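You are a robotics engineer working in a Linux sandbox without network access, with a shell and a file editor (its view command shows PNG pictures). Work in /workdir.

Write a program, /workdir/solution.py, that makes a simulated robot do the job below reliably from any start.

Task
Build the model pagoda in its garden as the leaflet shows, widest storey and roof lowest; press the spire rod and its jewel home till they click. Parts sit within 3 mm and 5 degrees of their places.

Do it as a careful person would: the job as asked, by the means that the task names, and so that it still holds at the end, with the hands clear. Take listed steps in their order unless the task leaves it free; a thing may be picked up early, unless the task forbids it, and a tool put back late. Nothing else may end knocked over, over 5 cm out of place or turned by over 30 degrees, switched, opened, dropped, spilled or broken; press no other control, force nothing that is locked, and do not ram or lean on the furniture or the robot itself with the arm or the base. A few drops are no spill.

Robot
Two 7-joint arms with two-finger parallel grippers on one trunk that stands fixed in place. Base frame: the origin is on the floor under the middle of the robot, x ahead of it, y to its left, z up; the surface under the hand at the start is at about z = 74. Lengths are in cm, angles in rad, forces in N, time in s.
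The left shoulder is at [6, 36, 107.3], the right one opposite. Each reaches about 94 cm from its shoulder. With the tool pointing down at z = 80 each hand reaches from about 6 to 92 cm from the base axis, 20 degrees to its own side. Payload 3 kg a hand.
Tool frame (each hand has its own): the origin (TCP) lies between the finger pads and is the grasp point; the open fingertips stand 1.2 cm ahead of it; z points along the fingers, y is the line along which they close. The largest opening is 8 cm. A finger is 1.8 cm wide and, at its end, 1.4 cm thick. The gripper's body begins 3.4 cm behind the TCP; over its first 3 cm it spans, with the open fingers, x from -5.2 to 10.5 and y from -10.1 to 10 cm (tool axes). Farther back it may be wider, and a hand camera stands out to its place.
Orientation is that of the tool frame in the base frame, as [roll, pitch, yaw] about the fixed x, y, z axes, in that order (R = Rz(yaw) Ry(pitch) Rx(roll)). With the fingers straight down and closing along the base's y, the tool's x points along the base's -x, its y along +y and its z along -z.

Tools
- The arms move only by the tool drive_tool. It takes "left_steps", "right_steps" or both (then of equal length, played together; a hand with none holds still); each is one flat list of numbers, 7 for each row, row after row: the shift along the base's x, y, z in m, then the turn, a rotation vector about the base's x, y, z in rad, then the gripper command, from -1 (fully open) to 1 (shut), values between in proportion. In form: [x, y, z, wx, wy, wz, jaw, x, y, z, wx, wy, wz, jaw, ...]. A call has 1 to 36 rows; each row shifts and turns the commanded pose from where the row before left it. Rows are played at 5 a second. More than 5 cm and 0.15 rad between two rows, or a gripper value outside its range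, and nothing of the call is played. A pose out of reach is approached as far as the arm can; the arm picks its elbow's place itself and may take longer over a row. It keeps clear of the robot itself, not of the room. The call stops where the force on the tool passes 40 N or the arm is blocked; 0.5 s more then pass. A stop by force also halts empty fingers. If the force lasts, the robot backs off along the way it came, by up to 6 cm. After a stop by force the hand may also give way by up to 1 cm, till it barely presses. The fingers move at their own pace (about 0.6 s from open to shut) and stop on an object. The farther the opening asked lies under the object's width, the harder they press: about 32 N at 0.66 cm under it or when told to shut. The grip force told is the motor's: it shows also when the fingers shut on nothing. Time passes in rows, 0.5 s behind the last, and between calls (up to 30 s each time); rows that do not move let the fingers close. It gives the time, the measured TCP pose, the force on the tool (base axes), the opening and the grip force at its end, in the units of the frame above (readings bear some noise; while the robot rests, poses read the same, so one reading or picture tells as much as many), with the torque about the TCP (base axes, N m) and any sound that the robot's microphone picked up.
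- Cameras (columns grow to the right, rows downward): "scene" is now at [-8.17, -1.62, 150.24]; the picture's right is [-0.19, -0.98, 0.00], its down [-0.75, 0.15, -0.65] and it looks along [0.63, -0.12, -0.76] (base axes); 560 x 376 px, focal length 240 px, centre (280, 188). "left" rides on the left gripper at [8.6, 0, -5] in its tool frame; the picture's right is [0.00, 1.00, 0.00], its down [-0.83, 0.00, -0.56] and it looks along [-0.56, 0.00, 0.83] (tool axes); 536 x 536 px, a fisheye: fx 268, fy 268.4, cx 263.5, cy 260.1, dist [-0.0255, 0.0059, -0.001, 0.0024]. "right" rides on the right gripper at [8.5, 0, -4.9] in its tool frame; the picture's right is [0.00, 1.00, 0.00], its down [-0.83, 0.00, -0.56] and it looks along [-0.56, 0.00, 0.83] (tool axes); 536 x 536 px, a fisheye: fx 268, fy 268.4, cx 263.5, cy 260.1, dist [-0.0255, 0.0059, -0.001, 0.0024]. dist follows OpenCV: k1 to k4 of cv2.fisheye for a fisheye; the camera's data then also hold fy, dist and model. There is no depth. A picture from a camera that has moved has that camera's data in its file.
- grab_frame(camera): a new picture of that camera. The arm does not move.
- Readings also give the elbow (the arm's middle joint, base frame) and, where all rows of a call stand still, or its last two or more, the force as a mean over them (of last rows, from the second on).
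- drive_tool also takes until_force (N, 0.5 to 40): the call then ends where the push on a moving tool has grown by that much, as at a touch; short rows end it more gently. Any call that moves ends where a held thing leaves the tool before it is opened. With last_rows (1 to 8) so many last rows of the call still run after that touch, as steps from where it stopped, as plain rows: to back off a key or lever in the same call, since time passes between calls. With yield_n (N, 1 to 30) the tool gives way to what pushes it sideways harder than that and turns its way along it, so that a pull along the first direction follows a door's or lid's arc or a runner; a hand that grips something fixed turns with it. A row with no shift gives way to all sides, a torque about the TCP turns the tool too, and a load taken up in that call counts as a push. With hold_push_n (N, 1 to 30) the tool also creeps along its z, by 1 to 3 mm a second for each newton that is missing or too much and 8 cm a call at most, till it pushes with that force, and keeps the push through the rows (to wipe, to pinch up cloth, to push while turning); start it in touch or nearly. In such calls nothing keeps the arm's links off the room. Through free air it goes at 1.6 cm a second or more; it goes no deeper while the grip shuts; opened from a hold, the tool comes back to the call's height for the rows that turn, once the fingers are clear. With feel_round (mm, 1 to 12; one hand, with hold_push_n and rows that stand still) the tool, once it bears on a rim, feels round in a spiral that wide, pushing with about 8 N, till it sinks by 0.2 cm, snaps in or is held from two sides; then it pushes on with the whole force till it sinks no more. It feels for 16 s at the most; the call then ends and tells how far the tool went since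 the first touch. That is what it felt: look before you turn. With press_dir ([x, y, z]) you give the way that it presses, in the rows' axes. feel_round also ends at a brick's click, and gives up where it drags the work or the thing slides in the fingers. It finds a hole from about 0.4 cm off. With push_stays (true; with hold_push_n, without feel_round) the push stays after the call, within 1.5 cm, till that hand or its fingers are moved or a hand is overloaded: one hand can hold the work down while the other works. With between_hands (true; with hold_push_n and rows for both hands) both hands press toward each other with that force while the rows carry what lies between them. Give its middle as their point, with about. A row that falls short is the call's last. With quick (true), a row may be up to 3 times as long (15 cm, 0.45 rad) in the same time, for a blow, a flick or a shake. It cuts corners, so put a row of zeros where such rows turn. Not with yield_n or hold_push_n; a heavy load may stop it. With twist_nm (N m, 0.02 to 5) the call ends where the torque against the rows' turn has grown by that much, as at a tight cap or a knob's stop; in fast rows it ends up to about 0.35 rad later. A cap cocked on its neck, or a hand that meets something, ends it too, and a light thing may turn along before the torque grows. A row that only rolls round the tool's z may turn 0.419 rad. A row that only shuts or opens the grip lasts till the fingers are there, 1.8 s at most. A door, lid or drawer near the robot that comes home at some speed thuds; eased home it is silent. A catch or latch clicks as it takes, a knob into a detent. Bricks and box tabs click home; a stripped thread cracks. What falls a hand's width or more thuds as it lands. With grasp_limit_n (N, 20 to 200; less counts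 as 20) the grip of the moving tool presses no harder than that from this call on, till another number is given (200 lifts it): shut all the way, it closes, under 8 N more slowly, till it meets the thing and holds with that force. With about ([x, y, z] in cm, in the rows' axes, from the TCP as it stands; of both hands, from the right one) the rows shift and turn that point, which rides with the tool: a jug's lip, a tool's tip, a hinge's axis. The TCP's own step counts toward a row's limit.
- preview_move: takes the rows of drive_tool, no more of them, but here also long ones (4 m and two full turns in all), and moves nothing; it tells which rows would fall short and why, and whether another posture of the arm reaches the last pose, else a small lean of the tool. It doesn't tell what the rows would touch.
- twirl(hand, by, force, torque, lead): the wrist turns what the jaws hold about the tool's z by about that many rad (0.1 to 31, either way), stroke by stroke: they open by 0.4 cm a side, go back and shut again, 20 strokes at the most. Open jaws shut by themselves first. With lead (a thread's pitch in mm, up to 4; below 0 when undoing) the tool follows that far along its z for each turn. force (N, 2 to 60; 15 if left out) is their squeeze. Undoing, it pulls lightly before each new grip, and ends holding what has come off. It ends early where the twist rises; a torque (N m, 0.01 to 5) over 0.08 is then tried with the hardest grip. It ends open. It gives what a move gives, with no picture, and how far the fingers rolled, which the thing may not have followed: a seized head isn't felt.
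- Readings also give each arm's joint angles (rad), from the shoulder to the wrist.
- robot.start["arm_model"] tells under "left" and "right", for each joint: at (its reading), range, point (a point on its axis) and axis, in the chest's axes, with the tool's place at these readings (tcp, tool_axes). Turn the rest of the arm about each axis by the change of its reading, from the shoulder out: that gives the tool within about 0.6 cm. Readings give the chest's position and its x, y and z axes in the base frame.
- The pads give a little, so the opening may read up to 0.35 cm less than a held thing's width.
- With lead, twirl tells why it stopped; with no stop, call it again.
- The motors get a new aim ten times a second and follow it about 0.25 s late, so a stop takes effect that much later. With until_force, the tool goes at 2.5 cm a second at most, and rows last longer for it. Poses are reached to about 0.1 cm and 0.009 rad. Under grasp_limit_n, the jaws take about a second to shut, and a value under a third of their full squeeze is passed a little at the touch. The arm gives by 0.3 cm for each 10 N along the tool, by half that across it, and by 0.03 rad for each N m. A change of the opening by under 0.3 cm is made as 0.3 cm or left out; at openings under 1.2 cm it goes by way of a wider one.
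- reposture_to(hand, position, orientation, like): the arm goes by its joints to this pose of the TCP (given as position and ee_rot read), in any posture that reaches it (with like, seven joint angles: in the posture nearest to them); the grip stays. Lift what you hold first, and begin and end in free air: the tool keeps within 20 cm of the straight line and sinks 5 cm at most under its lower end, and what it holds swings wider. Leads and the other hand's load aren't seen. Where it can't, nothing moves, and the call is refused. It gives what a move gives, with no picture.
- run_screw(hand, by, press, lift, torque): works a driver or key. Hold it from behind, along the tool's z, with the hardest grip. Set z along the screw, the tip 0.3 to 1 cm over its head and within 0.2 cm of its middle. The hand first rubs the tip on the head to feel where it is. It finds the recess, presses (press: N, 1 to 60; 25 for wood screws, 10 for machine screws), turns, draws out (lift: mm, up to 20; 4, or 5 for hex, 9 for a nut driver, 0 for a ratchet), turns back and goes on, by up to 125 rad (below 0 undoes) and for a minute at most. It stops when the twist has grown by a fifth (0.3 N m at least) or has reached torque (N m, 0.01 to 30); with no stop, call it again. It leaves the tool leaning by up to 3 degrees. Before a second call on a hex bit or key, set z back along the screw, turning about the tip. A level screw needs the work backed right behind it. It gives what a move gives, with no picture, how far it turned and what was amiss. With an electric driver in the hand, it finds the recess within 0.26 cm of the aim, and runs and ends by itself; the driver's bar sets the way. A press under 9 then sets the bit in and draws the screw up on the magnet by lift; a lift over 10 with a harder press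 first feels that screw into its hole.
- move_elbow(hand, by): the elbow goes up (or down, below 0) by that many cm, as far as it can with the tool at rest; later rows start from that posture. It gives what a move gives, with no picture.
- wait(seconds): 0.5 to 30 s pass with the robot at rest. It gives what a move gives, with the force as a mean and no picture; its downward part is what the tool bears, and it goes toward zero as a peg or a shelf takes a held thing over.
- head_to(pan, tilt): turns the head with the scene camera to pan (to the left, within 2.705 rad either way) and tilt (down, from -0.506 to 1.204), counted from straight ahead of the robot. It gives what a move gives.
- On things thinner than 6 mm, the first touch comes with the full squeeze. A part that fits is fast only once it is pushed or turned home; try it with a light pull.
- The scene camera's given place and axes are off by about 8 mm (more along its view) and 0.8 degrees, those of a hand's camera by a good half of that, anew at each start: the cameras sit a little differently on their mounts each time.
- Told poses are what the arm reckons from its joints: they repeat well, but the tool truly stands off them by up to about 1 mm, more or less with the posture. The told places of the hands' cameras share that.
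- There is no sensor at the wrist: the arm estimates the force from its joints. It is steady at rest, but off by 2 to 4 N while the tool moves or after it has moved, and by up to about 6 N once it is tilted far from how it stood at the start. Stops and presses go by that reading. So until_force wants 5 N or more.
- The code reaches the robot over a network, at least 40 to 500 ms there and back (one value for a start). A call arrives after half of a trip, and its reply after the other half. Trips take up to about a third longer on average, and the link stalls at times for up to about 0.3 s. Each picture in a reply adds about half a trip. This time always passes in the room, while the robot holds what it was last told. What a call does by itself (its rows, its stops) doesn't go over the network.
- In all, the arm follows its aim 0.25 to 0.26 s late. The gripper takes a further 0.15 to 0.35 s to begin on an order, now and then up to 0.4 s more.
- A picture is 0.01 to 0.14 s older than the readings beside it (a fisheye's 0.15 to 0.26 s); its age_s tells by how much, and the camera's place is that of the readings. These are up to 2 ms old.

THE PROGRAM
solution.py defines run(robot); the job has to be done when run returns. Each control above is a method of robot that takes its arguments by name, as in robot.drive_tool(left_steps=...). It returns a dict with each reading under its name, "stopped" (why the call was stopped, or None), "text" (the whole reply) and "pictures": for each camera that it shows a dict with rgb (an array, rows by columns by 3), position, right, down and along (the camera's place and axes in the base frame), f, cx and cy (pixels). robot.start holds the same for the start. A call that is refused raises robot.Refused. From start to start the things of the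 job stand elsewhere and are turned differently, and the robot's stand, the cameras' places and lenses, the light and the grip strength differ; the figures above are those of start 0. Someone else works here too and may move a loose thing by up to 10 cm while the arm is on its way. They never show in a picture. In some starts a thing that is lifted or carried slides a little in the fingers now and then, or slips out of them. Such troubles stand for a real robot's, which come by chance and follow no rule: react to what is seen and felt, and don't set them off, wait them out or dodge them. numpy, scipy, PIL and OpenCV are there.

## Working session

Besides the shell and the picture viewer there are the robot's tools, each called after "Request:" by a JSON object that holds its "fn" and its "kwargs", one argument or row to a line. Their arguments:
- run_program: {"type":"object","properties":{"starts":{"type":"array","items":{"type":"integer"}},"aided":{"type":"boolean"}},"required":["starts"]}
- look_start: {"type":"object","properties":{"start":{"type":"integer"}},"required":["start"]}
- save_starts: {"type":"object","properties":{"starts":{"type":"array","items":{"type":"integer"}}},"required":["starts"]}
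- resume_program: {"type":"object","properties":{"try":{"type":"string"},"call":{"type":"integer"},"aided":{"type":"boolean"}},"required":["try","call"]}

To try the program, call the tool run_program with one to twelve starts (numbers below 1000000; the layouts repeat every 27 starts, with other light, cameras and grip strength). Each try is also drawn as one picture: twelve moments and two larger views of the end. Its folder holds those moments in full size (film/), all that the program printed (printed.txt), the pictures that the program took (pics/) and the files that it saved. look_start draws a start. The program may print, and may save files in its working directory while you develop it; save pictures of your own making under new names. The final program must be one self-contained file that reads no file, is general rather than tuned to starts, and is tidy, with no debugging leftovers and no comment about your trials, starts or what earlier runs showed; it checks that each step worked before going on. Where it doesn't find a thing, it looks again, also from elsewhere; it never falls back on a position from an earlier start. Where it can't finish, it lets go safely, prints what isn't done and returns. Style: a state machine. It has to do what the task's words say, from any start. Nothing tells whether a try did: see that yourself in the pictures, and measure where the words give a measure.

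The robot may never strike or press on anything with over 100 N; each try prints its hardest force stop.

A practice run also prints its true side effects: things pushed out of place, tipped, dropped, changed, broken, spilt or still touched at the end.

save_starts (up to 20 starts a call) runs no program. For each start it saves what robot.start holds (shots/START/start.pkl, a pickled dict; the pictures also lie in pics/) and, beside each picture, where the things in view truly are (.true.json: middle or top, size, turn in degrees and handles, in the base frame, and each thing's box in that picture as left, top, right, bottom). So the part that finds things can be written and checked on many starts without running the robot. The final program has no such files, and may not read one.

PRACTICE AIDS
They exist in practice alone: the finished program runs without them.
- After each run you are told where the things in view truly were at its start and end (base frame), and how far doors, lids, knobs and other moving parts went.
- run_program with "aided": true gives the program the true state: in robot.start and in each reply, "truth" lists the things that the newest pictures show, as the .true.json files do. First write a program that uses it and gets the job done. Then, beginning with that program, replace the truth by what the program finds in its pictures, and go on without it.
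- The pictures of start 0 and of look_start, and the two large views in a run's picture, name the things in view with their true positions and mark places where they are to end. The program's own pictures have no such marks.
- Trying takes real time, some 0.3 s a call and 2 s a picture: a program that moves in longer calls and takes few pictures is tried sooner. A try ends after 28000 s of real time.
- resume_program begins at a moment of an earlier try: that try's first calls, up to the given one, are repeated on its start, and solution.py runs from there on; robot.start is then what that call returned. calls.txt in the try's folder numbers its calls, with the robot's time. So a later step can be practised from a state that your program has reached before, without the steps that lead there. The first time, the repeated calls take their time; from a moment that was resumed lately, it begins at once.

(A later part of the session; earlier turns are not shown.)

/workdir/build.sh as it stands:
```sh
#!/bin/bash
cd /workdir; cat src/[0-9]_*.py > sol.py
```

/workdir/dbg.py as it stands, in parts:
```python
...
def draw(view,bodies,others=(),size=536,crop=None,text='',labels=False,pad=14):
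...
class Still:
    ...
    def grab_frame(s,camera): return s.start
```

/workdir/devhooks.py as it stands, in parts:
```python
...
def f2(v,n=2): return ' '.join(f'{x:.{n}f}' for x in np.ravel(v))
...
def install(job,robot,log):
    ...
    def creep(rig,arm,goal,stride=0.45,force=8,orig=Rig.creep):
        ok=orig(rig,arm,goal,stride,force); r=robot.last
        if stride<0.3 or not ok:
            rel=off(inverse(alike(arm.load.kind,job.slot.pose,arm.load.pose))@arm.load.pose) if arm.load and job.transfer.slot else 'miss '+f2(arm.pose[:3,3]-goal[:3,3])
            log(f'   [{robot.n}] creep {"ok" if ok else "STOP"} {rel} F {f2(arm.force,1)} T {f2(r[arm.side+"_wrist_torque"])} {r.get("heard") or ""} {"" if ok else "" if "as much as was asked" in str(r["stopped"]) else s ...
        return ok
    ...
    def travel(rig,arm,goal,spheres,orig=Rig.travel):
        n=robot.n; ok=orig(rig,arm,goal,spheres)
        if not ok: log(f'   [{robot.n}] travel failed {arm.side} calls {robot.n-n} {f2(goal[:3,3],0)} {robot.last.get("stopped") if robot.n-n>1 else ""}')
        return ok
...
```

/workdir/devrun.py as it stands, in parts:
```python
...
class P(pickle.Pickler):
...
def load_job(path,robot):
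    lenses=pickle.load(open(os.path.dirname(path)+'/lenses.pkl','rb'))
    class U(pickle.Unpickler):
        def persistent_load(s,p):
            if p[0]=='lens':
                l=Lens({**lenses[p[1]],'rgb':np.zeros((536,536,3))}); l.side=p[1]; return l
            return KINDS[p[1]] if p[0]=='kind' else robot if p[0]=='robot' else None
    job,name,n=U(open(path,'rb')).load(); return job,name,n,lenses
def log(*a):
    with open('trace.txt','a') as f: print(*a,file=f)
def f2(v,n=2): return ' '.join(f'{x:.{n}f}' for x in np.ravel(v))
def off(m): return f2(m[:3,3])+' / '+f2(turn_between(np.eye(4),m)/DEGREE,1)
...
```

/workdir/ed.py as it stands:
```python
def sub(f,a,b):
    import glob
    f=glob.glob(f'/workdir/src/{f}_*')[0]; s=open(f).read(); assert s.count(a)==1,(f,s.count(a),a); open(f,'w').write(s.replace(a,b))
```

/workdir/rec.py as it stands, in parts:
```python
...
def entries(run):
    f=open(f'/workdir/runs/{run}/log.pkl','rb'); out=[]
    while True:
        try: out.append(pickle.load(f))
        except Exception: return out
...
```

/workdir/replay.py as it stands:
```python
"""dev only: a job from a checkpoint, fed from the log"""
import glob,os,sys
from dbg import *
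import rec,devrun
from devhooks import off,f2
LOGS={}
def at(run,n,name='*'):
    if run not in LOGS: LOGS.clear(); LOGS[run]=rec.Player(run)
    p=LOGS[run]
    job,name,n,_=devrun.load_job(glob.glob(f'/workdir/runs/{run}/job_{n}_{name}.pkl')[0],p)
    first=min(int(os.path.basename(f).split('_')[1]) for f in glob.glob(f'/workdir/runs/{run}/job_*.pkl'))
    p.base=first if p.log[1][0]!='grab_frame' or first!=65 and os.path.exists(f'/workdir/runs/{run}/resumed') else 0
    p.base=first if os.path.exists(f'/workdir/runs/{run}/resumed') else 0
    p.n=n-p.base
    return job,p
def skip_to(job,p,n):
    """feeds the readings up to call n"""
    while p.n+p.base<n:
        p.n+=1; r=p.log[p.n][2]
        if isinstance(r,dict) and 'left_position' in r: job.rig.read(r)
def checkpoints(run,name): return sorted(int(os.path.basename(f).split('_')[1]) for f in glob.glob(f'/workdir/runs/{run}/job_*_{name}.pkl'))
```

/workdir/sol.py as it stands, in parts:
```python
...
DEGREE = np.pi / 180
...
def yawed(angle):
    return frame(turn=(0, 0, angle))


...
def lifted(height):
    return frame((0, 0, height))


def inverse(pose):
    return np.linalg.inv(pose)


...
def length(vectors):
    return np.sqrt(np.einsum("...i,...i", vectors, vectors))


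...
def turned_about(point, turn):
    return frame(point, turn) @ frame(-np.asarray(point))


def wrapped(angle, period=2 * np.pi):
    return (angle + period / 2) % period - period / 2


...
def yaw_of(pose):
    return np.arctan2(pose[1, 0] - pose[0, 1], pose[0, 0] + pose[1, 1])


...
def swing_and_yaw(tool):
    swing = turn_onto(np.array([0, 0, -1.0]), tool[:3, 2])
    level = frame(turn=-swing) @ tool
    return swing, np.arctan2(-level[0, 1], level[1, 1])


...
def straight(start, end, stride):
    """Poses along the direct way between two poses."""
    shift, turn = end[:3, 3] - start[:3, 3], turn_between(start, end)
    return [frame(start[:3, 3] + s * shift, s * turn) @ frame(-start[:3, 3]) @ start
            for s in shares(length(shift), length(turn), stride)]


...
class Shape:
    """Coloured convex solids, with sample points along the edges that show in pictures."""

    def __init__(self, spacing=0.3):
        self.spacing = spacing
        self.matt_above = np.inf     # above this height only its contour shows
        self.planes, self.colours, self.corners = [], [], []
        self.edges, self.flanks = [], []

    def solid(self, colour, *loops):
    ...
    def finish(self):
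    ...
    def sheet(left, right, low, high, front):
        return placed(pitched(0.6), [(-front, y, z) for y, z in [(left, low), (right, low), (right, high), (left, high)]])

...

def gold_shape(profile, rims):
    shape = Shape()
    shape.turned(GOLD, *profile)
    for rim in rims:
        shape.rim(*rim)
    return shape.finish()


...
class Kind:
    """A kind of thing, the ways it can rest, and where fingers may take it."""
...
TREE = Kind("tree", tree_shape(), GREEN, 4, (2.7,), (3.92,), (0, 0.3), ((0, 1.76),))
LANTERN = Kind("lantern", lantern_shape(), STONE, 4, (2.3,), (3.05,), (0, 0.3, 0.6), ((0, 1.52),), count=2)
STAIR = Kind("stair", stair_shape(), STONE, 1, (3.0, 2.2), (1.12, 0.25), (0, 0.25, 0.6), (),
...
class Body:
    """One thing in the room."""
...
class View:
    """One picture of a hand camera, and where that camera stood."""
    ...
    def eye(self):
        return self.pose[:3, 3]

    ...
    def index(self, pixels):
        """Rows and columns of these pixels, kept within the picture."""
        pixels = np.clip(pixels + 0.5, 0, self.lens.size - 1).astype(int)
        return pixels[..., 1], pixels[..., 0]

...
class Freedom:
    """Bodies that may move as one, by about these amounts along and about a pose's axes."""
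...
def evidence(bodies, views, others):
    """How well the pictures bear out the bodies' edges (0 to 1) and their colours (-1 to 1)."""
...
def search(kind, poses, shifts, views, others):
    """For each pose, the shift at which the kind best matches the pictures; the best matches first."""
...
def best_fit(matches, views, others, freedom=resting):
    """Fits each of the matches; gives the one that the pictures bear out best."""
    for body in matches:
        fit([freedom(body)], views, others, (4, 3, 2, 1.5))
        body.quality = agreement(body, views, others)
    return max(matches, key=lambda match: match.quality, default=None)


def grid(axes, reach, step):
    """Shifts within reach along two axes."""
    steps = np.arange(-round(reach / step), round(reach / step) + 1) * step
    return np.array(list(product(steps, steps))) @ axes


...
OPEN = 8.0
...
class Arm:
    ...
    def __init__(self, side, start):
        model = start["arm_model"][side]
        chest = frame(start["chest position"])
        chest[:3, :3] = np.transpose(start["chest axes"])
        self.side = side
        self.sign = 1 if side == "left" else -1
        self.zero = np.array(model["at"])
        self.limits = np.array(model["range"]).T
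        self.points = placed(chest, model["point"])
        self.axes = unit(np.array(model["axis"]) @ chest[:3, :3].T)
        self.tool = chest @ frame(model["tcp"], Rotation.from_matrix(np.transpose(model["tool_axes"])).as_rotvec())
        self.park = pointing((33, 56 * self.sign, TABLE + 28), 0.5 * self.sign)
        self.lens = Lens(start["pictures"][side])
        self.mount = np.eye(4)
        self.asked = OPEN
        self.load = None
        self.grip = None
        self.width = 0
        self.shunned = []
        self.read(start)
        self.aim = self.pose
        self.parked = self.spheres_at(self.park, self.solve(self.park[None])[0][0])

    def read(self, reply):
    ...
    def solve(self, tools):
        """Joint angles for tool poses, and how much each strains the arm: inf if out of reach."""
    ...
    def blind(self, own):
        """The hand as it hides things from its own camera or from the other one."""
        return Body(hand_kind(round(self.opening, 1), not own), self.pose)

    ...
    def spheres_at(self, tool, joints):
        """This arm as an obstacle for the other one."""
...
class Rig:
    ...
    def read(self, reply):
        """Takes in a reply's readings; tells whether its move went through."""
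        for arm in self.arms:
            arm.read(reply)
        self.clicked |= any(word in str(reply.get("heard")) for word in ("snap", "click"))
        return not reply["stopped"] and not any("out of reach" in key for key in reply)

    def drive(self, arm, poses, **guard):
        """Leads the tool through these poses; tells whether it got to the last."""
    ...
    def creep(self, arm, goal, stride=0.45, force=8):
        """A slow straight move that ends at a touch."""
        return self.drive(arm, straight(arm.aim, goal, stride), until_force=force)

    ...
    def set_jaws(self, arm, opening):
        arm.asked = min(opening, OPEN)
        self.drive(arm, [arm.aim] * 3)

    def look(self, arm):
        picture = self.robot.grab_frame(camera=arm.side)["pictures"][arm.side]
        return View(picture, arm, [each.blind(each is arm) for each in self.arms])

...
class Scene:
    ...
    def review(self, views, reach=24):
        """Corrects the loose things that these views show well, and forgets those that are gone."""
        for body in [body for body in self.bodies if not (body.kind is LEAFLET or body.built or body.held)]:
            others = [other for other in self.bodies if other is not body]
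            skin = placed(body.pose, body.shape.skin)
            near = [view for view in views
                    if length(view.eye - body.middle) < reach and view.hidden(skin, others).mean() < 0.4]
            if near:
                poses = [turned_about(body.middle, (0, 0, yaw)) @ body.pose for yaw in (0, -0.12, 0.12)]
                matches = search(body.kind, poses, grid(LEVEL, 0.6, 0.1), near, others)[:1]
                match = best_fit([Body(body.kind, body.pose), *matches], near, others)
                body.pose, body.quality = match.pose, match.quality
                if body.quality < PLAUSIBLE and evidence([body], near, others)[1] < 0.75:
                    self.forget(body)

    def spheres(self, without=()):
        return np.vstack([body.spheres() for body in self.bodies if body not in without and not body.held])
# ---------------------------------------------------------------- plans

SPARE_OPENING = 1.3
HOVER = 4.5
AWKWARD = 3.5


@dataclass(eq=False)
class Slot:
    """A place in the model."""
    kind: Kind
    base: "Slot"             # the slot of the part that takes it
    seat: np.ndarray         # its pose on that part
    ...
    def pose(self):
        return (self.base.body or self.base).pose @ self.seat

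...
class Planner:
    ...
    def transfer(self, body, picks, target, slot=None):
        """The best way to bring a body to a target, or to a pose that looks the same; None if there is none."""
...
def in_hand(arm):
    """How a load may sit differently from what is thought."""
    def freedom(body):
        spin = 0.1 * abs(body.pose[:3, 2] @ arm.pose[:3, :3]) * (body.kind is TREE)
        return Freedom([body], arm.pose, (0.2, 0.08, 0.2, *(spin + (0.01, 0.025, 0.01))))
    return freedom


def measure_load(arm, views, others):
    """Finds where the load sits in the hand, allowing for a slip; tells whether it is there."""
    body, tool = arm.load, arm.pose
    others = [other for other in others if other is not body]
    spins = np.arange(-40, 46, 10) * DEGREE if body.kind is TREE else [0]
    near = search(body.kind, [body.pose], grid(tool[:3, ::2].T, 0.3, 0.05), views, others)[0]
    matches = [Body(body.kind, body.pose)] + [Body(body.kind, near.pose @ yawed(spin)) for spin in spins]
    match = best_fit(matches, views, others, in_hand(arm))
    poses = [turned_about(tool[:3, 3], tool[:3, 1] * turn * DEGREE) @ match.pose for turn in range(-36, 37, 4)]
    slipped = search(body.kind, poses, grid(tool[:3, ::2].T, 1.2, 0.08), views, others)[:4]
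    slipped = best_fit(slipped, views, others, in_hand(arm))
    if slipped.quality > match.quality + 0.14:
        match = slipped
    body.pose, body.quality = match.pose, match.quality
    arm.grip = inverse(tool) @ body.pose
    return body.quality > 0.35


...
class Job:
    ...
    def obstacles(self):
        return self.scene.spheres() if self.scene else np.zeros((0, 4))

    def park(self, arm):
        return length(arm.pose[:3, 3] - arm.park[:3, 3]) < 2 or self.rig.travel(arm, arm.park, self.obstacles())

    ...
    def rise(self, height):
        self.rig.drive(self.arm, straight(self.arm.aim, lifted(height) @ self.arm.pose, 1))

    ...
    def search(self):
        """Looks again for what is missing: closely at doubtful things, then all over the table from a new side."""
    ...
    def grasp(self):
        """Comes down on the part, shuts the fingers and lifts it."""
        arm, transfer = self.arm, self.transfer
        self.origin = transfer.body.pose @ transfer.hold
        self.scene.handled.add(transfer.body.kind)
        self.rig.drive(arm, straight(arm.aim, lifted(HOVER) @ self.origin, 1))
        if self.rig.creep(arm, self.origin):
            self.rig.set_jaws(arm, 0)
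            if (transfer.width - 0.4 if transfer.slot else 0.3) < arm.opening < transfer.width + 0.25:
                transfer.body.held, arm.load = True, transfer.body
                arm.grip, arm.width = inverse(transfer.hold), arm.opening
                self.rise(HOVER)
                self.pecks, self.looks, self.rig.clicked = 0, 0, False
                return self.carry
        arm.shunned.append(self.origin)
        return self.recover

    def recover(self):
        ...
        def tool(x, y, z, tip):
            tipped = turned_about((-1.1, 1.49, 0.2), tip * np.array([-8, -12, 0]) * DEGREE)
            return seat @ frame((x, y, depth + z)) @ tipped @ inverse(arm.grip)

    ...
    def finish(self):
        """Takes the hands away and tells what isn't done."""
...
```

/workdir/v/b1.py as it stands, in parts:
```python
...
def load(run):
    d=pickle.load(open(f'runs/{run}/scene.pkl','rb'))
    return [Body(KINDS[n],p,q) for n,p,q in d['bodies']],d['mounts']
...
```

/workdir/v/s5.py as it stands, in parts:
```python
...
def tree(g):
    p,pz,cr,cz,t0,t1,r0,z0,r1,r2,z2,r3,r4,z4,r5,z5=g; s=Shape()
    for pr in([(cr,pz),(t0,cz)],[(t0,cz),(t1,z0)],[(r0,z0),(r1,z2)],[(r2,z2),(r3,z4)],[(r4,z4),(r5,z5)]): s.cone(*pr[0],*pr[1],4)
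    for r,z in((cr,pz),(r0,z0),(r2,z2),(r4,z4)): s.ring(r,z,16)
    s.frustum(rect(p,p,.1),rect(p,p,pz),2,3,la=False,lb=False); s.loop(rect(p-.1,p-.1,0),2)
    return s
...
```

```bash
cd /workdir && cat > exp1.py <<'EOF'
import devrun,dbg,pickle
from sol import *
from devhooks import f2
def hook(job,name):
    arm,rig,tr=job.arm,job.rig,job.transfer; out=[]
    o=tr.body.pose@tr.hold
    for k,ask in enumerate([2.6,2.55,2.5,2.45,2.4,2.3,2.2,2.0]):
        t=turned_about(o[:3,3],(0,0,-(k+1)*0.19))@o
        rig.drive(arm,straight(arm.aim,lifted(HOVER)@t,1)); rig.creep(arm,t); rig.set_jaws(arm,ask); g=arm.opening,rig.robot.last['left_finger_force']
        job.rise(HOVER); r=rig.robot.grab_frame(camera='left'); yaw=[x['yaw'] for x in r['truth'] if 'tree' in x['name']]
        print(ask,g,arm.opening,rig.robot.last['left_finger_force'],yaw,round(swing_and_yaw(arm.pose)[1]/DEGREE))
        out.append((r['pictures']['left'],arm.pose,arm.opening,inverse(t)@tr.body.pose,yaw))
        rig.creep(arm,t); rig.set_jaws(arm,4); job.rise(HOVER)
    pickle.dump(out,open('/workdir/v/held.pkl','wb'))
    j=arm.solve(arm.park[None])[0][0]; job.park(arm); print(f2(arm.joints),f2(j))
    t0=rig.robot.last['t']
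    r=rig.robot.reposture_to(hand='left',position=arm.park[:3,3].tolist(),orientation=Rotation.from_matrix(arm.park[:3,:3]).as_euler('xyz').tolist(),like=(j+[0.8,0,-0.8,0,0,0,0]).tolist()); rig.read(r); print(r['t']-t0,f2(arm.joints),r['stopped'],r['text'][:150])
    r=rig.robot.reposture_to(hand='left',position=arm.park[:3,3].tolist(),orientation=Rotation.from_matrix(arm.park[:3,:3]).as_euler('xyz').tolist(),like=j.tolist()); rig.read(r); print(r['t']-t0,f2(arm.joints),r['stopped'],f2(arm.pose[:3,3]))
    arm.aim=arm.pose; print(rig.drive(arm,[lifted(1)@arm.pose]),f2(arm.pose[:3,3]))
    raise SystemExit
def main(robot,**kw):
    try: devrun.main(robot,resume='/workdir/runs/023_start45/job_66_grasp.pkl',hook=hook)
    except SystemExit: pass
EOF
```

```text
(no output)
```

Request:
{"fn": "resume_program", "kwargs": {
  "try": "023_start45",
  "call": 66,
  "aided": true
}}

```text
start 45: the program ran to its end; ended at 253 s after 70 calls; force stops 0; side effects: none; picture: runs/027_start45/film.png
truly, at the start (base frame, cm): widest pagoda storey middle [57.8, 13.7, 75.1], turned -156.0 degrees; widest pagoda roof middle [46.8, -56.3, 75.4], turned -28.0 degrees; wide pagoda storey middle [47.7, 6.4, 75.1], turned 175.0 degrees; wide pagoda roof middle [70.4, -41.7, 75.4], turned -86.0 degrees; middling pagoda storey middle [57.3, 25.8, 75.1], turned -148.0 degrees; middling pagoda roof middle [46.0, -39.3, 75.4], turned -1.0 degrees; narrow pagoda storey middle [38.3, 7.3, 75.1], turned 163.0 degrees; narrow pagoda roof middle [62.2, -56.3, 75.4], turned 84.0 degrees; narrowest pagoda storey middle [86.5, 15.8, 75.1], turned -143.0 degrees; narrowest pagoda roof middle [81.5, -22.6, 76.0], turned -171.0 degrees; model lantern middle [83.7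, -3.3, 76.3], turned 33.0 degrees; model lantern middle [81.4, -10.1, 76.3], turned 85.0 degrees; model tree middle [44.4, -4.4, 78.1], turned 177.0 degrees; model stair middle [68.6, 17.9, 75.0], turned -117.0 degrees; spire dome middle [48.3, -12.3, 74.6], turned 88.0 degrees; ring stack middle [45.2, -17.4, 75.7], turned -121.0 degrees
truly, at the end (base frame, cm): widest pagoda storey middle [57.8, 13.7, 75.1], turned -156.0 degrees; widest pagoda roof middle [46.8, -56.3, 75.4], turned -28.0 degrees; wide pagoda storey middle [47.7, 6.4, 75.1], turned 175.0 degrees; wide pagoda roof middle [70.4, -41.7, 75.4], turned -86.0 degrees; middling pagoda storey middle [57.3, 25.8, 75.1], turned -148.0 degrees; middling pagoda roof middle [46.0, -39.3, 75.4], turned -1.0 degrees; narrow pagoda storey middle [38.3, 7.3, 75.1], turned 163.0 degrees; narrow pagoda roof middle [62.2, -56.3, 75.4], turned 84.0 degrees; narrowest pagoda storey middle [86.5, 15.8, 75.1], turned -143.0 degrees; narrowest pagoda roof middle [81.5, -22.6, 76.0], turned -171.0 degrees; model lantern middle [83.7, -3.3, 76.3], turned 33.0 degrees; model lantern middle [81.4, -10.1, 76.3], turned 85.0 degrees; model tree middle [44.4, -4.3, 78.2], turned 177.0 degrees; model stair middle [68.6, 17.9, 75.0], turned -117.0 degrees; spire dome middle [48.3, -12.3, 74.6], turned 88.0 degrees; ring stack middle [45.2, -17.4, 75.7], turned -121.0 degrees
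2.6 (2.54, 27.3) 2.54 27.7 [177.0] 133
2.55 (2.65, 18.1) 2.65 17.5 [177.0] 122
2.5 (2.46, 0.0) 2.46 0.1 [177.0] 113
2.45 (2.46, 0.0) 2.46 0.0 [177.0] 108
2.4 (2.46, 0.0) 2.46 0.0 [177.0] 103
2.3 (2.26, 0.2) 2.26 0.0 [177.0] 100
2.2 (2.26, 0.0) 2.26 0.0 [177.0] 98
2.0 (2.07, 0.1) 2.07 0.0 [177.0] 59
-2.62 1.21 2.10 2.70 -0.95 1.46 0.64 -0.56 -0.61 -0.08 2.79 -0.06 0.96 -0.09
5.800000000000011 -0.13 -0.69 -0.52 2.78 -0.38 1.02 0.16 None t: 250.5
left_position: [32.97, 56.05, 102.0]
left_ee_rot: [-3.14, 0.002, -2.642]
left_force: [-0.4, 0.8, 1.6]
left_wrist_torque: [0.04, -0.1, -0.05]

7.200000000000017 -0.55 -0.62 -0.09 2.79 -0.06 0.96 -0.09 None 32.98 55.98 101.98
True 33.01 56.01 102.96
```

```bash
cd /workdir && export PYTHONPATH=$PYTHONPATH:. && cat > /tmp/e.py <<'EOF'
from ed import sub
sub(4,"for step in range(26):","for step in range(22):")
sub(4,"""            pull = np.linalg.solve(slope.transpose(0, 2, 1) @ slope + (0.004 if step < 14 else 0.0005) * np.eye(6), wanted[..., None])
""","""            damping = (0.05 if step < 14 else 0.001) * np.eye(6)
            pull = np.linalg.solve(slope.transpose(0, 2, 1) @ slope + damping, wanted[..., None])
""")
sub(4,"""        self.force = np.array(reply[self.side + "_force"])
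""","""        self.squeeze = reply[self.side + "_finger_force"]
""")
sub(4,"""        return self.opening > 0.6 * self.width
""","""        return self.opening > 0.6 * self.width and self.squeeze > 8

    @property
    def twist(self):
        \"\"\"How far the upper arm has turned from the posture in which the elbow is on top.\"\"\"
        return abs(self.joints[2])
""")
sub(4,"""        self.parked = self.spheres_at(self.park, self.solve(self.park[None])[0][0])
""","""        self.park_joints = self.solve(self.park[None])[0][0]
        self.parked = self.spheres_at(self.park, self.park_joints)
""")
sub(4,"""    def set_jaws(self, arm, opening):
        arm.asked = min(opening, OPEN)
        self.drive(arm, [arm.aim] * 3)
""","""    def set_jaws(self, arm, opening, force=200):
        arm.asked = min(opening, OPEN)
        self.drive(arm, [arm.aim] * 3, grasp_limit_n=force)

    def untwist(self, arm):
        \"\"\"Gives a parked arm its usual posture back.\"\"\"
        angles = Rotation.from_matrix(arm.park[:3, :3]).as_euler("xyz")
        with suppress(self.robot.Refused):
            self.read(self.robot.reposture_to(hand=arm.side, position=arm.park[:3, 3].tolist(),
                                              orientation=angles.tolist(), like=arm.park_joints.tolist()))
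        arm.aim = arm.pose
""")
sub(1,"from dataclasses import","from contextlib import suppress\nfrom dataclasses import")
sub(8,"""        return length(arm.pose[:3, 3] - arm.park[:3, 3]) < 2 or self.rig.travel(arm, arm.park, self.obstacles())
""","""        parked = length(arm.pose[:3, 3] - arm.park[:3, 3]) < 2 or self.rig.travel(arm, arm.park, self.obstacles())
        if parked and arm.twist > 0.25:
            self.rig.untwist(arm)
        return parked

    def reach(self, arm, pose):
        \"\"\"Takes an empty hand to a pose, by way of its parking place if the arm has become twisted.\"\"\"
        if arm.twist > 1.1:
            self.park(arm)
        return self.rig.travel(arm, pose, self.obstacles())
""")
sub(8,"for pose in poses if self.rig.travel(arm, pose, self.obstacles()))","for pose in poses if self.reach(arm, pose))")
sub(8,"""        if not self.rig.travel(arm, lifted(HOVER) @ planned, self.obstacles()):""","""        if not self.reach(arm, lifted(HOVER) @ planned):""")
EOF
python3 /tmp/e.py && sed -i 's/F {f2(arm.force,1)}/F {f2(r[arm.side+"_force"],1)}/' devhooks.py && grep -n "\.force" src/*; ./build.sh
python3 - <<'EOF'
import re
s=open('/workdir/devrun.py').read()
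s=s.replace("job,name,n=U(open(path,'rb')).load(); return","job,name,n=U(open(path,'rb')).load()\n    for a in job.rig.arms: a.__dict__.setdefault('park_joints',a.solve(a.park[None])[0][0]); a.__dict__.setdefault('squeeze',30)\n    job.scene.__dict__.setdefault('handled',set())\n    return")
open('/workdir/devrun.py','w').write(s)
s=open('/workdir/exp1.py').read()
s=s[:s.index("    j=arm.solve(arm.park")]+"    raise SystemExit\n"+s[s.index("def main"):]
s=s.replace("    for k,ask in enumerate([2.6,2.55,2.5,2.45,2.4,2.3,2.2,2.0]):","    job.reach(arm,lifted(HOVER)@o)\n    for k,ask in enumerate([2.5,2.4,2.3,2.2,2.2,2.1,2.0,0]):").replace("rig.set_jaws(arm,ask)","rig.set_jaws(arm,ask,20)")
s=s.replace("round(swing_and_yaw(arm.pose)[1]/DEGREE))","round(swing_and_yaw(arm.pose)[1]/DEGREE),f2(arm.joints[:3]))")
open('/workdir/exp1.py','w').write(s)
EOF
```

```text
(no output)
```

Request:
{"fn": "resume_program", "kwargs": {
  "try": "023_start45",
  "call": 66,
  "aided": true
}}

```text
start 45: the program ran to its end; ended at 272 s after 71 calls; force stops 0; side effects: none; picture: runs/028_start45/film.png
truly, at the start (base frame, cm): widest pagoda storey middle [57.8, 13.7, 75.1], turned -156.0 degrees; widest pagoda roof middle [46.8, -56.3, 75.4], turned -28.0 degrees; wide pagoda storey middle [47.7, 6.4, 75.1], turned 175.0 degrees; wide pagoda roof middle [70.4, -41.7, 75.4], turned -86.0 degrees; middling pagoda storey middle [57.3, 25.8, 75.1], turned -148.0 degrees; middling pagoda roof middle [46.0, -39.3, 75.4], turned -1.0 degrees; narrow pagoda storey middle [38.3, 7.3, 75.1], turned 163.0 degrees; narrow pagoda roof middle [62.2, -56.3, 75.4], turned 84.0 degrees; narrowest pagoda storey middle [86.5, 15.8, 75.1], turned -143.0 degrees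; narrowest pagoda roof middle [81.5, -22.6, 76.0], turned -171.0 degrees; model lantern middle [83.7, -3.3, 76.3], turned 33.0 degrees; model lantern middle [81.4, -10.1, 76.3], turned 85.0 degrees; model tree middle [44.4, -4.4, 78.1], turned 177.0 degrees; model stair middle [68.6, 17.9, 75.0], turned -117.0 degrees; spire dome middle [48.3, -12.3, 74.6], turned 88.0 degrees; ring stack middle [45.2, -17.4, 75.7], turned -121.0 degrees
truly, at the end (base frame, cm): widest pagoda storey middle [57.8, 13.7, 75.1], turned -156.0 degrees; widest pagoda roof middle [46.8, -56.3, 75.4], turned -28.0 degrees; wide pagoda storey middle [47.7, 6.4, 75.1], turned 175.0 degrees; wide pagoda roof middle [70.4, -41.7, 75.4], turned -86.0 degrees; middling pagoda storey middle [57.3, 25.8, 75.1], turned -148.0 degrees; middling pagoda roof middle [46.0, -39.3, 75.4], turned -1.0 degrees; narrow pagoda storey middle [38.3, 7.3, 75.1], turned 163.0 degrees; narrow pagoda roof middle [62.2, -56.3, 75.4], turned 84.0 degrees; narrowest pagoda storey middle [86.5, 15.8, 75.1], turned -143.0 degrees; narrowest pagoda roof middle [81.5, -22.6, 76.0], turned -171.0 degrees; model lantern middle [83.7, -3.3, 76.3], turned 33.0 degrees; model lantern middle [81.4, -10.1, 76.3], turned 85.0 degrees; model tree middle [44.6, -4.4, 78.1], turned 177.0 degrees; spire dome middle [48.3, -12.3, 74.6], turned 88.0 degrees; ring stack middle [45.2, -17.4, 75.7], turned -121.0 degrees; spire rod middle [73.9, -5.9, 77.8], turned -89.0 degrees
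2.5 (2.65, 17.3) 2.65 17.5 [177.0] 133 0.62 0.41 0.19
2.4 (2.65, 17.4) 2.65 17.9 [177.0] 121 0.57 0.41 0.23
2.3 (2.65, 17.4) 2.65 16.9 [177.0] 111 0.54 0.41 0.26
2.2 (2.65, 17.5) 2.65 17.3 [177.0] 100 0.36 0.45 0.43
2.2 (2.61, 16.9) 2.61 17.5 [177.0] 89 0.13 0.52 0.66
2.1 (2.61, 17.2) 2.61 17.7 [177.0] 78 -0.11 0.66 0.91
2.0 (2.65, 18.1) 2.65 17.3 [177.0] 67 -0.27 0.84 1.10
0 (0.59, 17.0) 0.0 23.6 [177.0] 59 -0.48 1.50 1.50
```

```bash
cd /workdir && export PYTHONPATH=$PYTHONPATH:. && python3 - <<'EOF'
import rec
from devhooks import f2
log=rec.entries('028_start45')
for i,(n,k,r) in enumerate(log):
    if n in('drive_tool','reposture_to') and (i<9 or i>28 and i%4<2 or i>62): print(i,n[:5],r['t'],f2(r['left_position'],1),f2(r['left_ee_rot']),'|',f2(r['left_joint angles']),'|',f2(r['left_elbow'],0),str(r['stopped'])[:50],[x[:60] for x in r if 'reach' in x])
print(f2(r['right_position']))
EOF
```

```text
2 drive 135.7 34.6 47.4 99.5 -3.14 0.00 2.99 | -2.56 1.12 2.16 2.83 -0.88 1.31 0.17 | -12 56 125 None []
3 drive 137.9 32.9 56.1 101.9 -3.14 0.00 -2.65 | -2.67 1.16 2.12 2.71 -0.92 1.41 0.60 | -15 55 124 None []
4 repos 142.8 33.0 56.0 102.0 3.14 -0.01 -2.64 | -0.55 -0.61 -0.09 2.79 -0.06 0.97 -0.09 | -4 31 138 None []
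6 drive 150.7 44.0 -3.7 85.7 3.14 -0.00 -0.58 | 0.65 0.35 0.15 2.23 -0.09 0.56 -2.85 | 20 24 134 None []
7 drive 152.5 44.2 -4.5 83.6 3.14 -0.01 -0.64 | 0.65 0.41 0.16 2.20 -0.12 0.53 -2.89 | 21 23 133 None []
8 drive 153.8 44.2 -4.4 83.6 3.14 -0.01 -0.82 | 0.61 0.41 0.19 2.20 -0.15 0.53 -3.05 | 21 23 133 None []
29 drive 194.6 44.3 -4.3 79.2 -3.14 -0.01 -1.21 | 0.56 0.52 0.23 2.18 -0.25 0.45 -3.37 | 24 22 131 None []
32 drive 199.7 44.2 -4.3 83.6 -3.14 -0.01 -1.40 | 0.49 0.43 0.31 2.20 -0.25 0.54 -3.56 | 23 24 133 None []
33 drive 202.6 44.2 -4.3 79.2 3.14 -0.01 -1.40 | 0.41 0.55 0.36 2.17 -0.40 0.47 -3.45 | 26 24 130 None []
37 drive 209.8 44.3 -4.3 79.1 -3.14 -0.01 -1.40 | 0.40 0.55 0.38 2.17 -0.42 0.47 -3.44 | 26 24 130 None []
40 drive 214.9 44.2 -4.4 83.7 3.14 -0.01 -1.59 | 0.24 0.48 0.55 2.19 -0.43 0.58 -3.63 | 25 27 132 None []
41 drive 218.0 44.2 -4.4 79.2 3.14 -0.01 -1.59 | 0.20 0.61 0.57 2.15 -0.62 0.54 -3.50 | 29 27 129 None []
45 drive 225.4 44.2 -4.4 79.2 -3.14 -0.01 -1.59 | 0.20 0.61 0.57 2.15 -0.65 0.53 -3.48 | 29 27 129 None []
48 drive 230.5 44.2 -4.3 83.6 3.14 -0.01 -1.78 | -0.02 0.59 0.81 2.16 -0.70 0.67 -3.64 | 28 30 130 None []
49 drive 233.4 44.2 -4.3 79.2 3.14 -0.01 -1.78 | 0.01 0.71 0.76 2.12 -0.84 0.64 -3.55 | 31 30 127 None []
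53 drive 240.6 44.3 -4.4 79.2 3.14 -0.02 -1.78 | -0.04 0.75 0.81 2.12 -0.90 0.66 -3.52 | 32 31 127 None []
56 drive 245.7 44.2 -4.3 83.7 -3.14 -0.01 -1.97 | -0.28 0.85 1.10 2.12 -1.04 0.87 -3.65 | 33 36 125 None []
57 drive 248.8 44.2 -4.3 79.2 -3.14 -0.01 -1.97 | -0.21 0.91 1.00 2.09 -1.12 0.81 -3.61 | 35 35 123 None []
61 drive 256.1 44.2 -4.4 79.1 -3.14 -0.01 -1.97 | -0.20 0.91 0.99 2.09 -1.11 0.81 -3.61 | 35 35 123 None []
63 drive 259.8 44.2 -4.3 83.6 3.14 -0.01 -1.97 | -0.27 0.84 1.10 2.12 -1.04 0.88 -3.64 | 33 36 126 None []
64 drive 261.4 44.3 -4.3 83.7 3.14 -0.01 -2.11 | -0.47 1.52 1.48 2.08 -1.57 1.46 -3.64 | 38 43 108 None []
65 drive 262.8 44.4 -4.3 82.5 3.14 -0.01 -2.11 | -0.46 1.46 1.43 2.08 -1.53 1.39 -3.64 | 38 43 110 None ['left hand out of reach, approached as far as the arm can']
66 drive 266.3 44.4 -4.3 82.9 -3.14 -0.01 -2.11 | -0.47 1.46 1.44 2.08 -1.53 1.38 -3.64 | 38 43 110 None []
67 drive 267.3 44.4 -4.2 84.9 -3.14 -0.01 -2.11 | -0.48 1.50 1.50 2.09 -1.54 1.46 -3.64 | 38 43 109 stopped in row 4 (left hand): the held thing left  []
69 drive 268.4 44.5 -4.2 84.7 -3.14 -0.01 -2.11 | -0.48 1.50 1.49 2.09 -1.54 1.46 -3.65 | 38 43 109 None ['left hand out of reach, approached as far as the arm can']
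70 drive 270.1 44.5 -4.2 84.7 -3.14 -0.01 -2.11 | -0.48 1.50 1.49 2.09 -1.54 1.46 -3.65 | 38 43 109 None []
71 drive 272.1 44.5 -4.1 89.2 -3.14 -0.01 -2.11 | -0.49 1.54 1.61 2.09 -1.52 1.58 -3.65 | 38 44 108 None []
32.99 -56.01 102.00
```

```bash
cd /workdir && export PYTHONPATH=$PYTHONPATH:. && cat > v/e13.py <<'EOF'
from replay import *
job,p=at('023_start45',66,'grasp'); arm=job.arm; sc=job.scene; tree=job.transfer.body; others=[b for b in sc.bodies if b is not tree]
sh=Shape(0.1); sh.peg(BROWN,0.5,0.87,0.1); PEG=Kind('peg',sh.finish(),BROWN,4)
ims=[]
for pic,pose,opening,grip,yaw in pickle.load(open('v/held.pkl','rb'))[:7]:
    arm.pose,arm.opening=pose,opening; v=View(pic,arm,[arm.blind(True)]); arm.load=tree; arm.grip=grip; tree.pose=pose@grip
    measure_load(arm,[v],sc.bodies); e0=wrapped(yaw_of(tree.pose)/DEGREE-yaw[0],90)
    out=[]
    for s in np.arange(-45,45,7.5):
        b=Body(PEG,tree.pose@yawed(s*DEGREE))
        fit([Freedom([b],b.pose,(0.03,0.03,0.03,1e-4,1e-4,0.1))],[v],[tree],(3,2,1.5))
        out.append((round(evidence([b],[v],[tree])[0],2),round(wrapped(yaw_of(b.pose)/DEGREE-yaw[0],90)),b))
    out.sort(key=lambda o:-o[0]); print(round(e0),round(tree.quality,2),[(float(a),b) for a,b,_ in out])
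    ims.append(draw(v,[out[0][2]],[tree],380,[out[0][2]],pad=8))
sheet(ims,'v/a.png',4)
EOF
python3 v/e13.py
```

```text
4 0.67 [(0.6, 1), (0.53, 0), (0.44, -7), (0.42, 13), (0.41, 16), (0.3, -16), (0.22, -23), (0.21, -34), (0.2, 29), (0.2, 31), (0.2, 41), (0.14, -41)]
1 0.78 [(0.65, -1), (0.6, -2), (0.56, 6), (0.44, -9), (0.37, 12), (0.29, -20), (0.24, 29), (0.23, 25), (0.2, -28), (0.15, 42), (0.13, -43), (0.13, -38)]
4 0.77 [(0.68, 2), (0.64, 4), (0.61, 0), (0.5, -13), (0.48, -14), (0.4, -43), (0.38, -29), (0.35, -32), (0.35, 14), (0.33, -44), (0.28, 33), (0.26, 26)]
3 0.8 [(0.76, 1), (0.75, 0), (0.73, 4), (0.45, -22), (0.42, -24), (0.34, 19), (0.33, 29), (0.32, -14), (0.3, -43), (0.29, -40), (0.28, 31), (0.22, 39)]
0 0.82 [(0.84, -1), (0.84, 0), (0.83, 1), (0.38, -37), (0.31, -34), (0.31, -17), (0.3, 43), (0.3, 27), (0.29, -19), (0.27, 39), (0.26, 21), (0.24, 15)]
2 0.82 [(0.83, 0), (0.83, 2), (0.82, 1), (0.38, 24), (0.35, 31), (0.33, 17), (0.3, -35), (0.3, -22), (0.3, 37), (0.29, -24), (0.19, -12), (0.18, -44)]
1 0.69 [(0.72, -2), (0.72, 0), (0.7, 1), (0.63, -6), (0.55, 25), (0.53, 26), (0.49, 16), (0.33, 42), (0.33, -33), (0.32, 40), (0.3, -27), (0.21, -24)]
```

View /workdir/v/a.png

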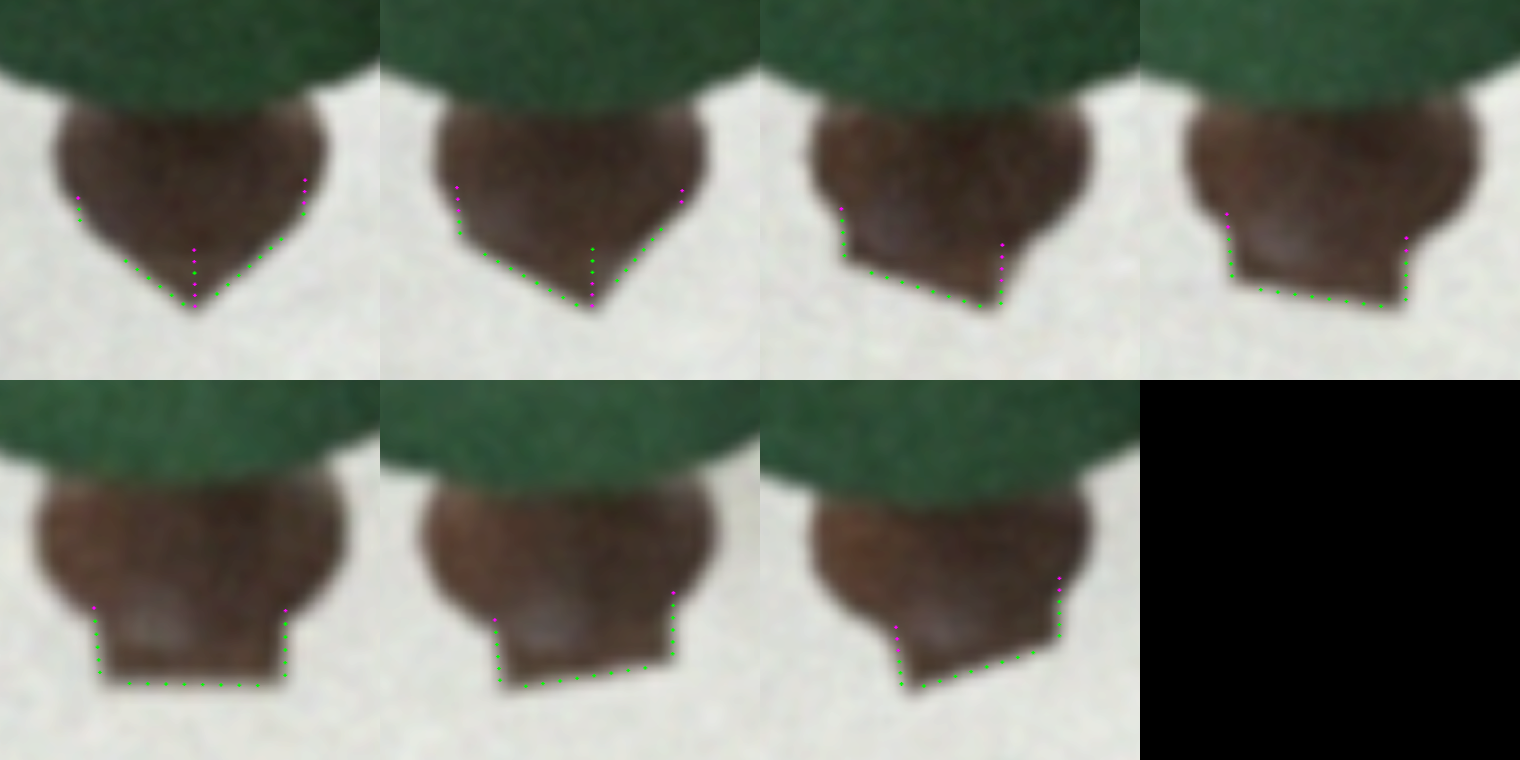

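```bash
cd /workdir && export PYTHONPATH=$PYTHONPATH:. && cp -r src src_023 && cat > /tmp/e.py <<'EOF'
from ed import sub
# tree: gentle grip, spin
sub(4,"""    def set_jaws(self, arm, opening, force=200):
        arm.asked = min(opening, OPEN)
        self.drive(arm, [arm.aim] * 3, grasp_limit_n=force)
""","""    def set_jaws(self, arm, opening, **limit):
        arm.asked = min(opening, OPEN)
        self.drive(arm, [arm.aim] * 3, **limit)
""")
sub(2,"""def gold_shape(""","""def peg_shape():
    shape = Shape(0.1)
    shape.peg(BROWN, 0.5, 0.87, 0.1)
    return shape.finish()


def gold_shape(""")
sub(2,"""LANTERN = Kind(""","""TREE_PEG = Kind("tree's peg", peg_shape(), BROWN, 4)
LANTERN = Kind(""")
sub(7,"""    def freedom(body):
        spin = 0.1 * abs(body.pose[:3, 2] @ arm.pose[:3, :3]) * (body.kind is TREE)
        return Freedom([body], arm.pose, (0.2, 0.08, 0.2, *(spin + (0.01, 0.025, 0.01))))
    return freedom
""","""    return lambda body: Freedom([body], arm.pose, (0.2, 0.08, 0.2, 0.01, 0.025, 0.01))
""")
sub(7,"""    spins = np.arange(-40, 46, 10) * DEGREE if body.kind is TREE else [0]
    near = search(body.kind, [body.pose], grid(tool[:3, ::2].T, 0.3, 0.05), views, others)[0]
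    matches = [Body(body.kind, body.pose)] + [Body(body.kind, near.pose @ yawed(spin)) for spin in spins]
    match = best_fit(matches, views, others, in_hand(arm))
""","""    near = search(body.kind, [body.pose], grid(tool[:3, ::2].T, 0.3, 0.05), views, others)
    match = best_fit([Body(body.kind, body.pose), *near], views, others, in_hand(arm))
""")
sub(7,"""    body.pose, body.quality = match.pose, match.quality
    arm.grip = inverse(tool) @ body.pose
    return body.quality > 0.35
""","""    body.pose, body.quality = match.pose, match.quality
    if body.kind is TREE:
        measure_spin(arm, views)
    arm.grip = inverse(tool) @ body.pose
    return body.quality > 0.35


def measure_spin(arm, views):
    \"\"\"Finds how the square peg of the held tree is turned, unless an earlier look showed it as clearly.\"\"\"
    tree = arm.load
    for spin in np.arange(-45, 45, 7.5) * DEGREE:
        peg = Body(TREE_PEG, tree.pose @ yawed(spin))
        fit([Freedom([peg], peg.pose, (0.03, 0.03, 0.03, 1e-4, 1e-4, 0.1))], views, [tree], (3, 2, 1.5))
        pegs.append((evidence([peg], views, [tree])[0], yaw_of(inverse(tree.pose) @ peg.pose)))
    support, spin = max(pegs)
    if support > arm.spin_support:
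        tree.pose, arm.spin_support = tree.pose @ yawed(spin), support + 0.1
""".replace("    tree = arm.load\n","    tree, pegs = arm.load, []\n"))
sub(4,"""        self.width = 0
""","""        self.width = self.spin_support = 0
""")
sub(8,"""        self.origin = transfer.body.pose @ transfer.hold
        self.scene.handled.add(transfer.body.kind)
        self.rig.drive(arm, straight(arm.aim, lifted(HOVER) @ self.origin, 1))
        if self.rig.creep(arm, self.origin):
            self.rig.set_jaws(arm, 0)
            if (transfer.width - 0.4 if transfer.slot else 0.3) < arm.opening < transfer.width + 0.25:
                transfer.body.held, arm.load = True, transfer.body
                arm.grip, arm.width = inverse(transfer.hold), arm.opening
                self.rise(HOVER)
                self.pecks, self.looks, self.rig.clicked = 0, 0, False
                return self.carry
        arm.shunned.append(self.origin)
        return self.recover
""","""        body, tool = transfer.body, transfer.body.pose @ transfer.hold
        self.origin = body.pose
        self.scene.handled.add(body.kind)
        self.rig.drive(arm, straight(arm.aim, lifted(HOVER) @ tool, 1))
        if self.rig.creep(arm, tool):
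            self.rig.set_jaws(arm, 0, grasp_limit_n=20 if body.kind is TREE else 200)
            if (transfer.width - 0.4 if transfer.slot else 0.3) < arm.opening < transfer.width + 0.25:
                return self.lift
        arm.shunned.append(tool)
        return self.recover

    def lift(self):
        arm, body = self.arm, self.transfer.body
        body.held, arm.load = True, body
        arm.grip, arm.width, arm.spin_support = inverse(self.transfer.hold), arm.opening, 0
        self.pecks, self.looks, self.rig.clicked = 0, 0, False
        if body.kind is TREE:
            # Fingers that go on closing would squeeze the cone out, should it slide.
            self.rig.set_jaws(arm, max(arm.opening - 0.35, 0))
        self.rise(HOVER)
        if body.kind is TREE and arm.holding and self.transfer.slot:
            measure_load(arm, [self.rig.look(arm)], self.scene.bodies)
            self.transfer.target = self.target_for_spin()
        return self.carry
""")
EOF
python3 /tmp/e.py; cat ed.py
```

```text
def sub(f,a,b):
    import glob
    f=glob.glob(f'/workdir/src/{f}_*')[0]; s=open(f).read(); assert s.count(a)==1,(f,s.count(a),a); open(f,'w').write(s.replace(a,b))
```

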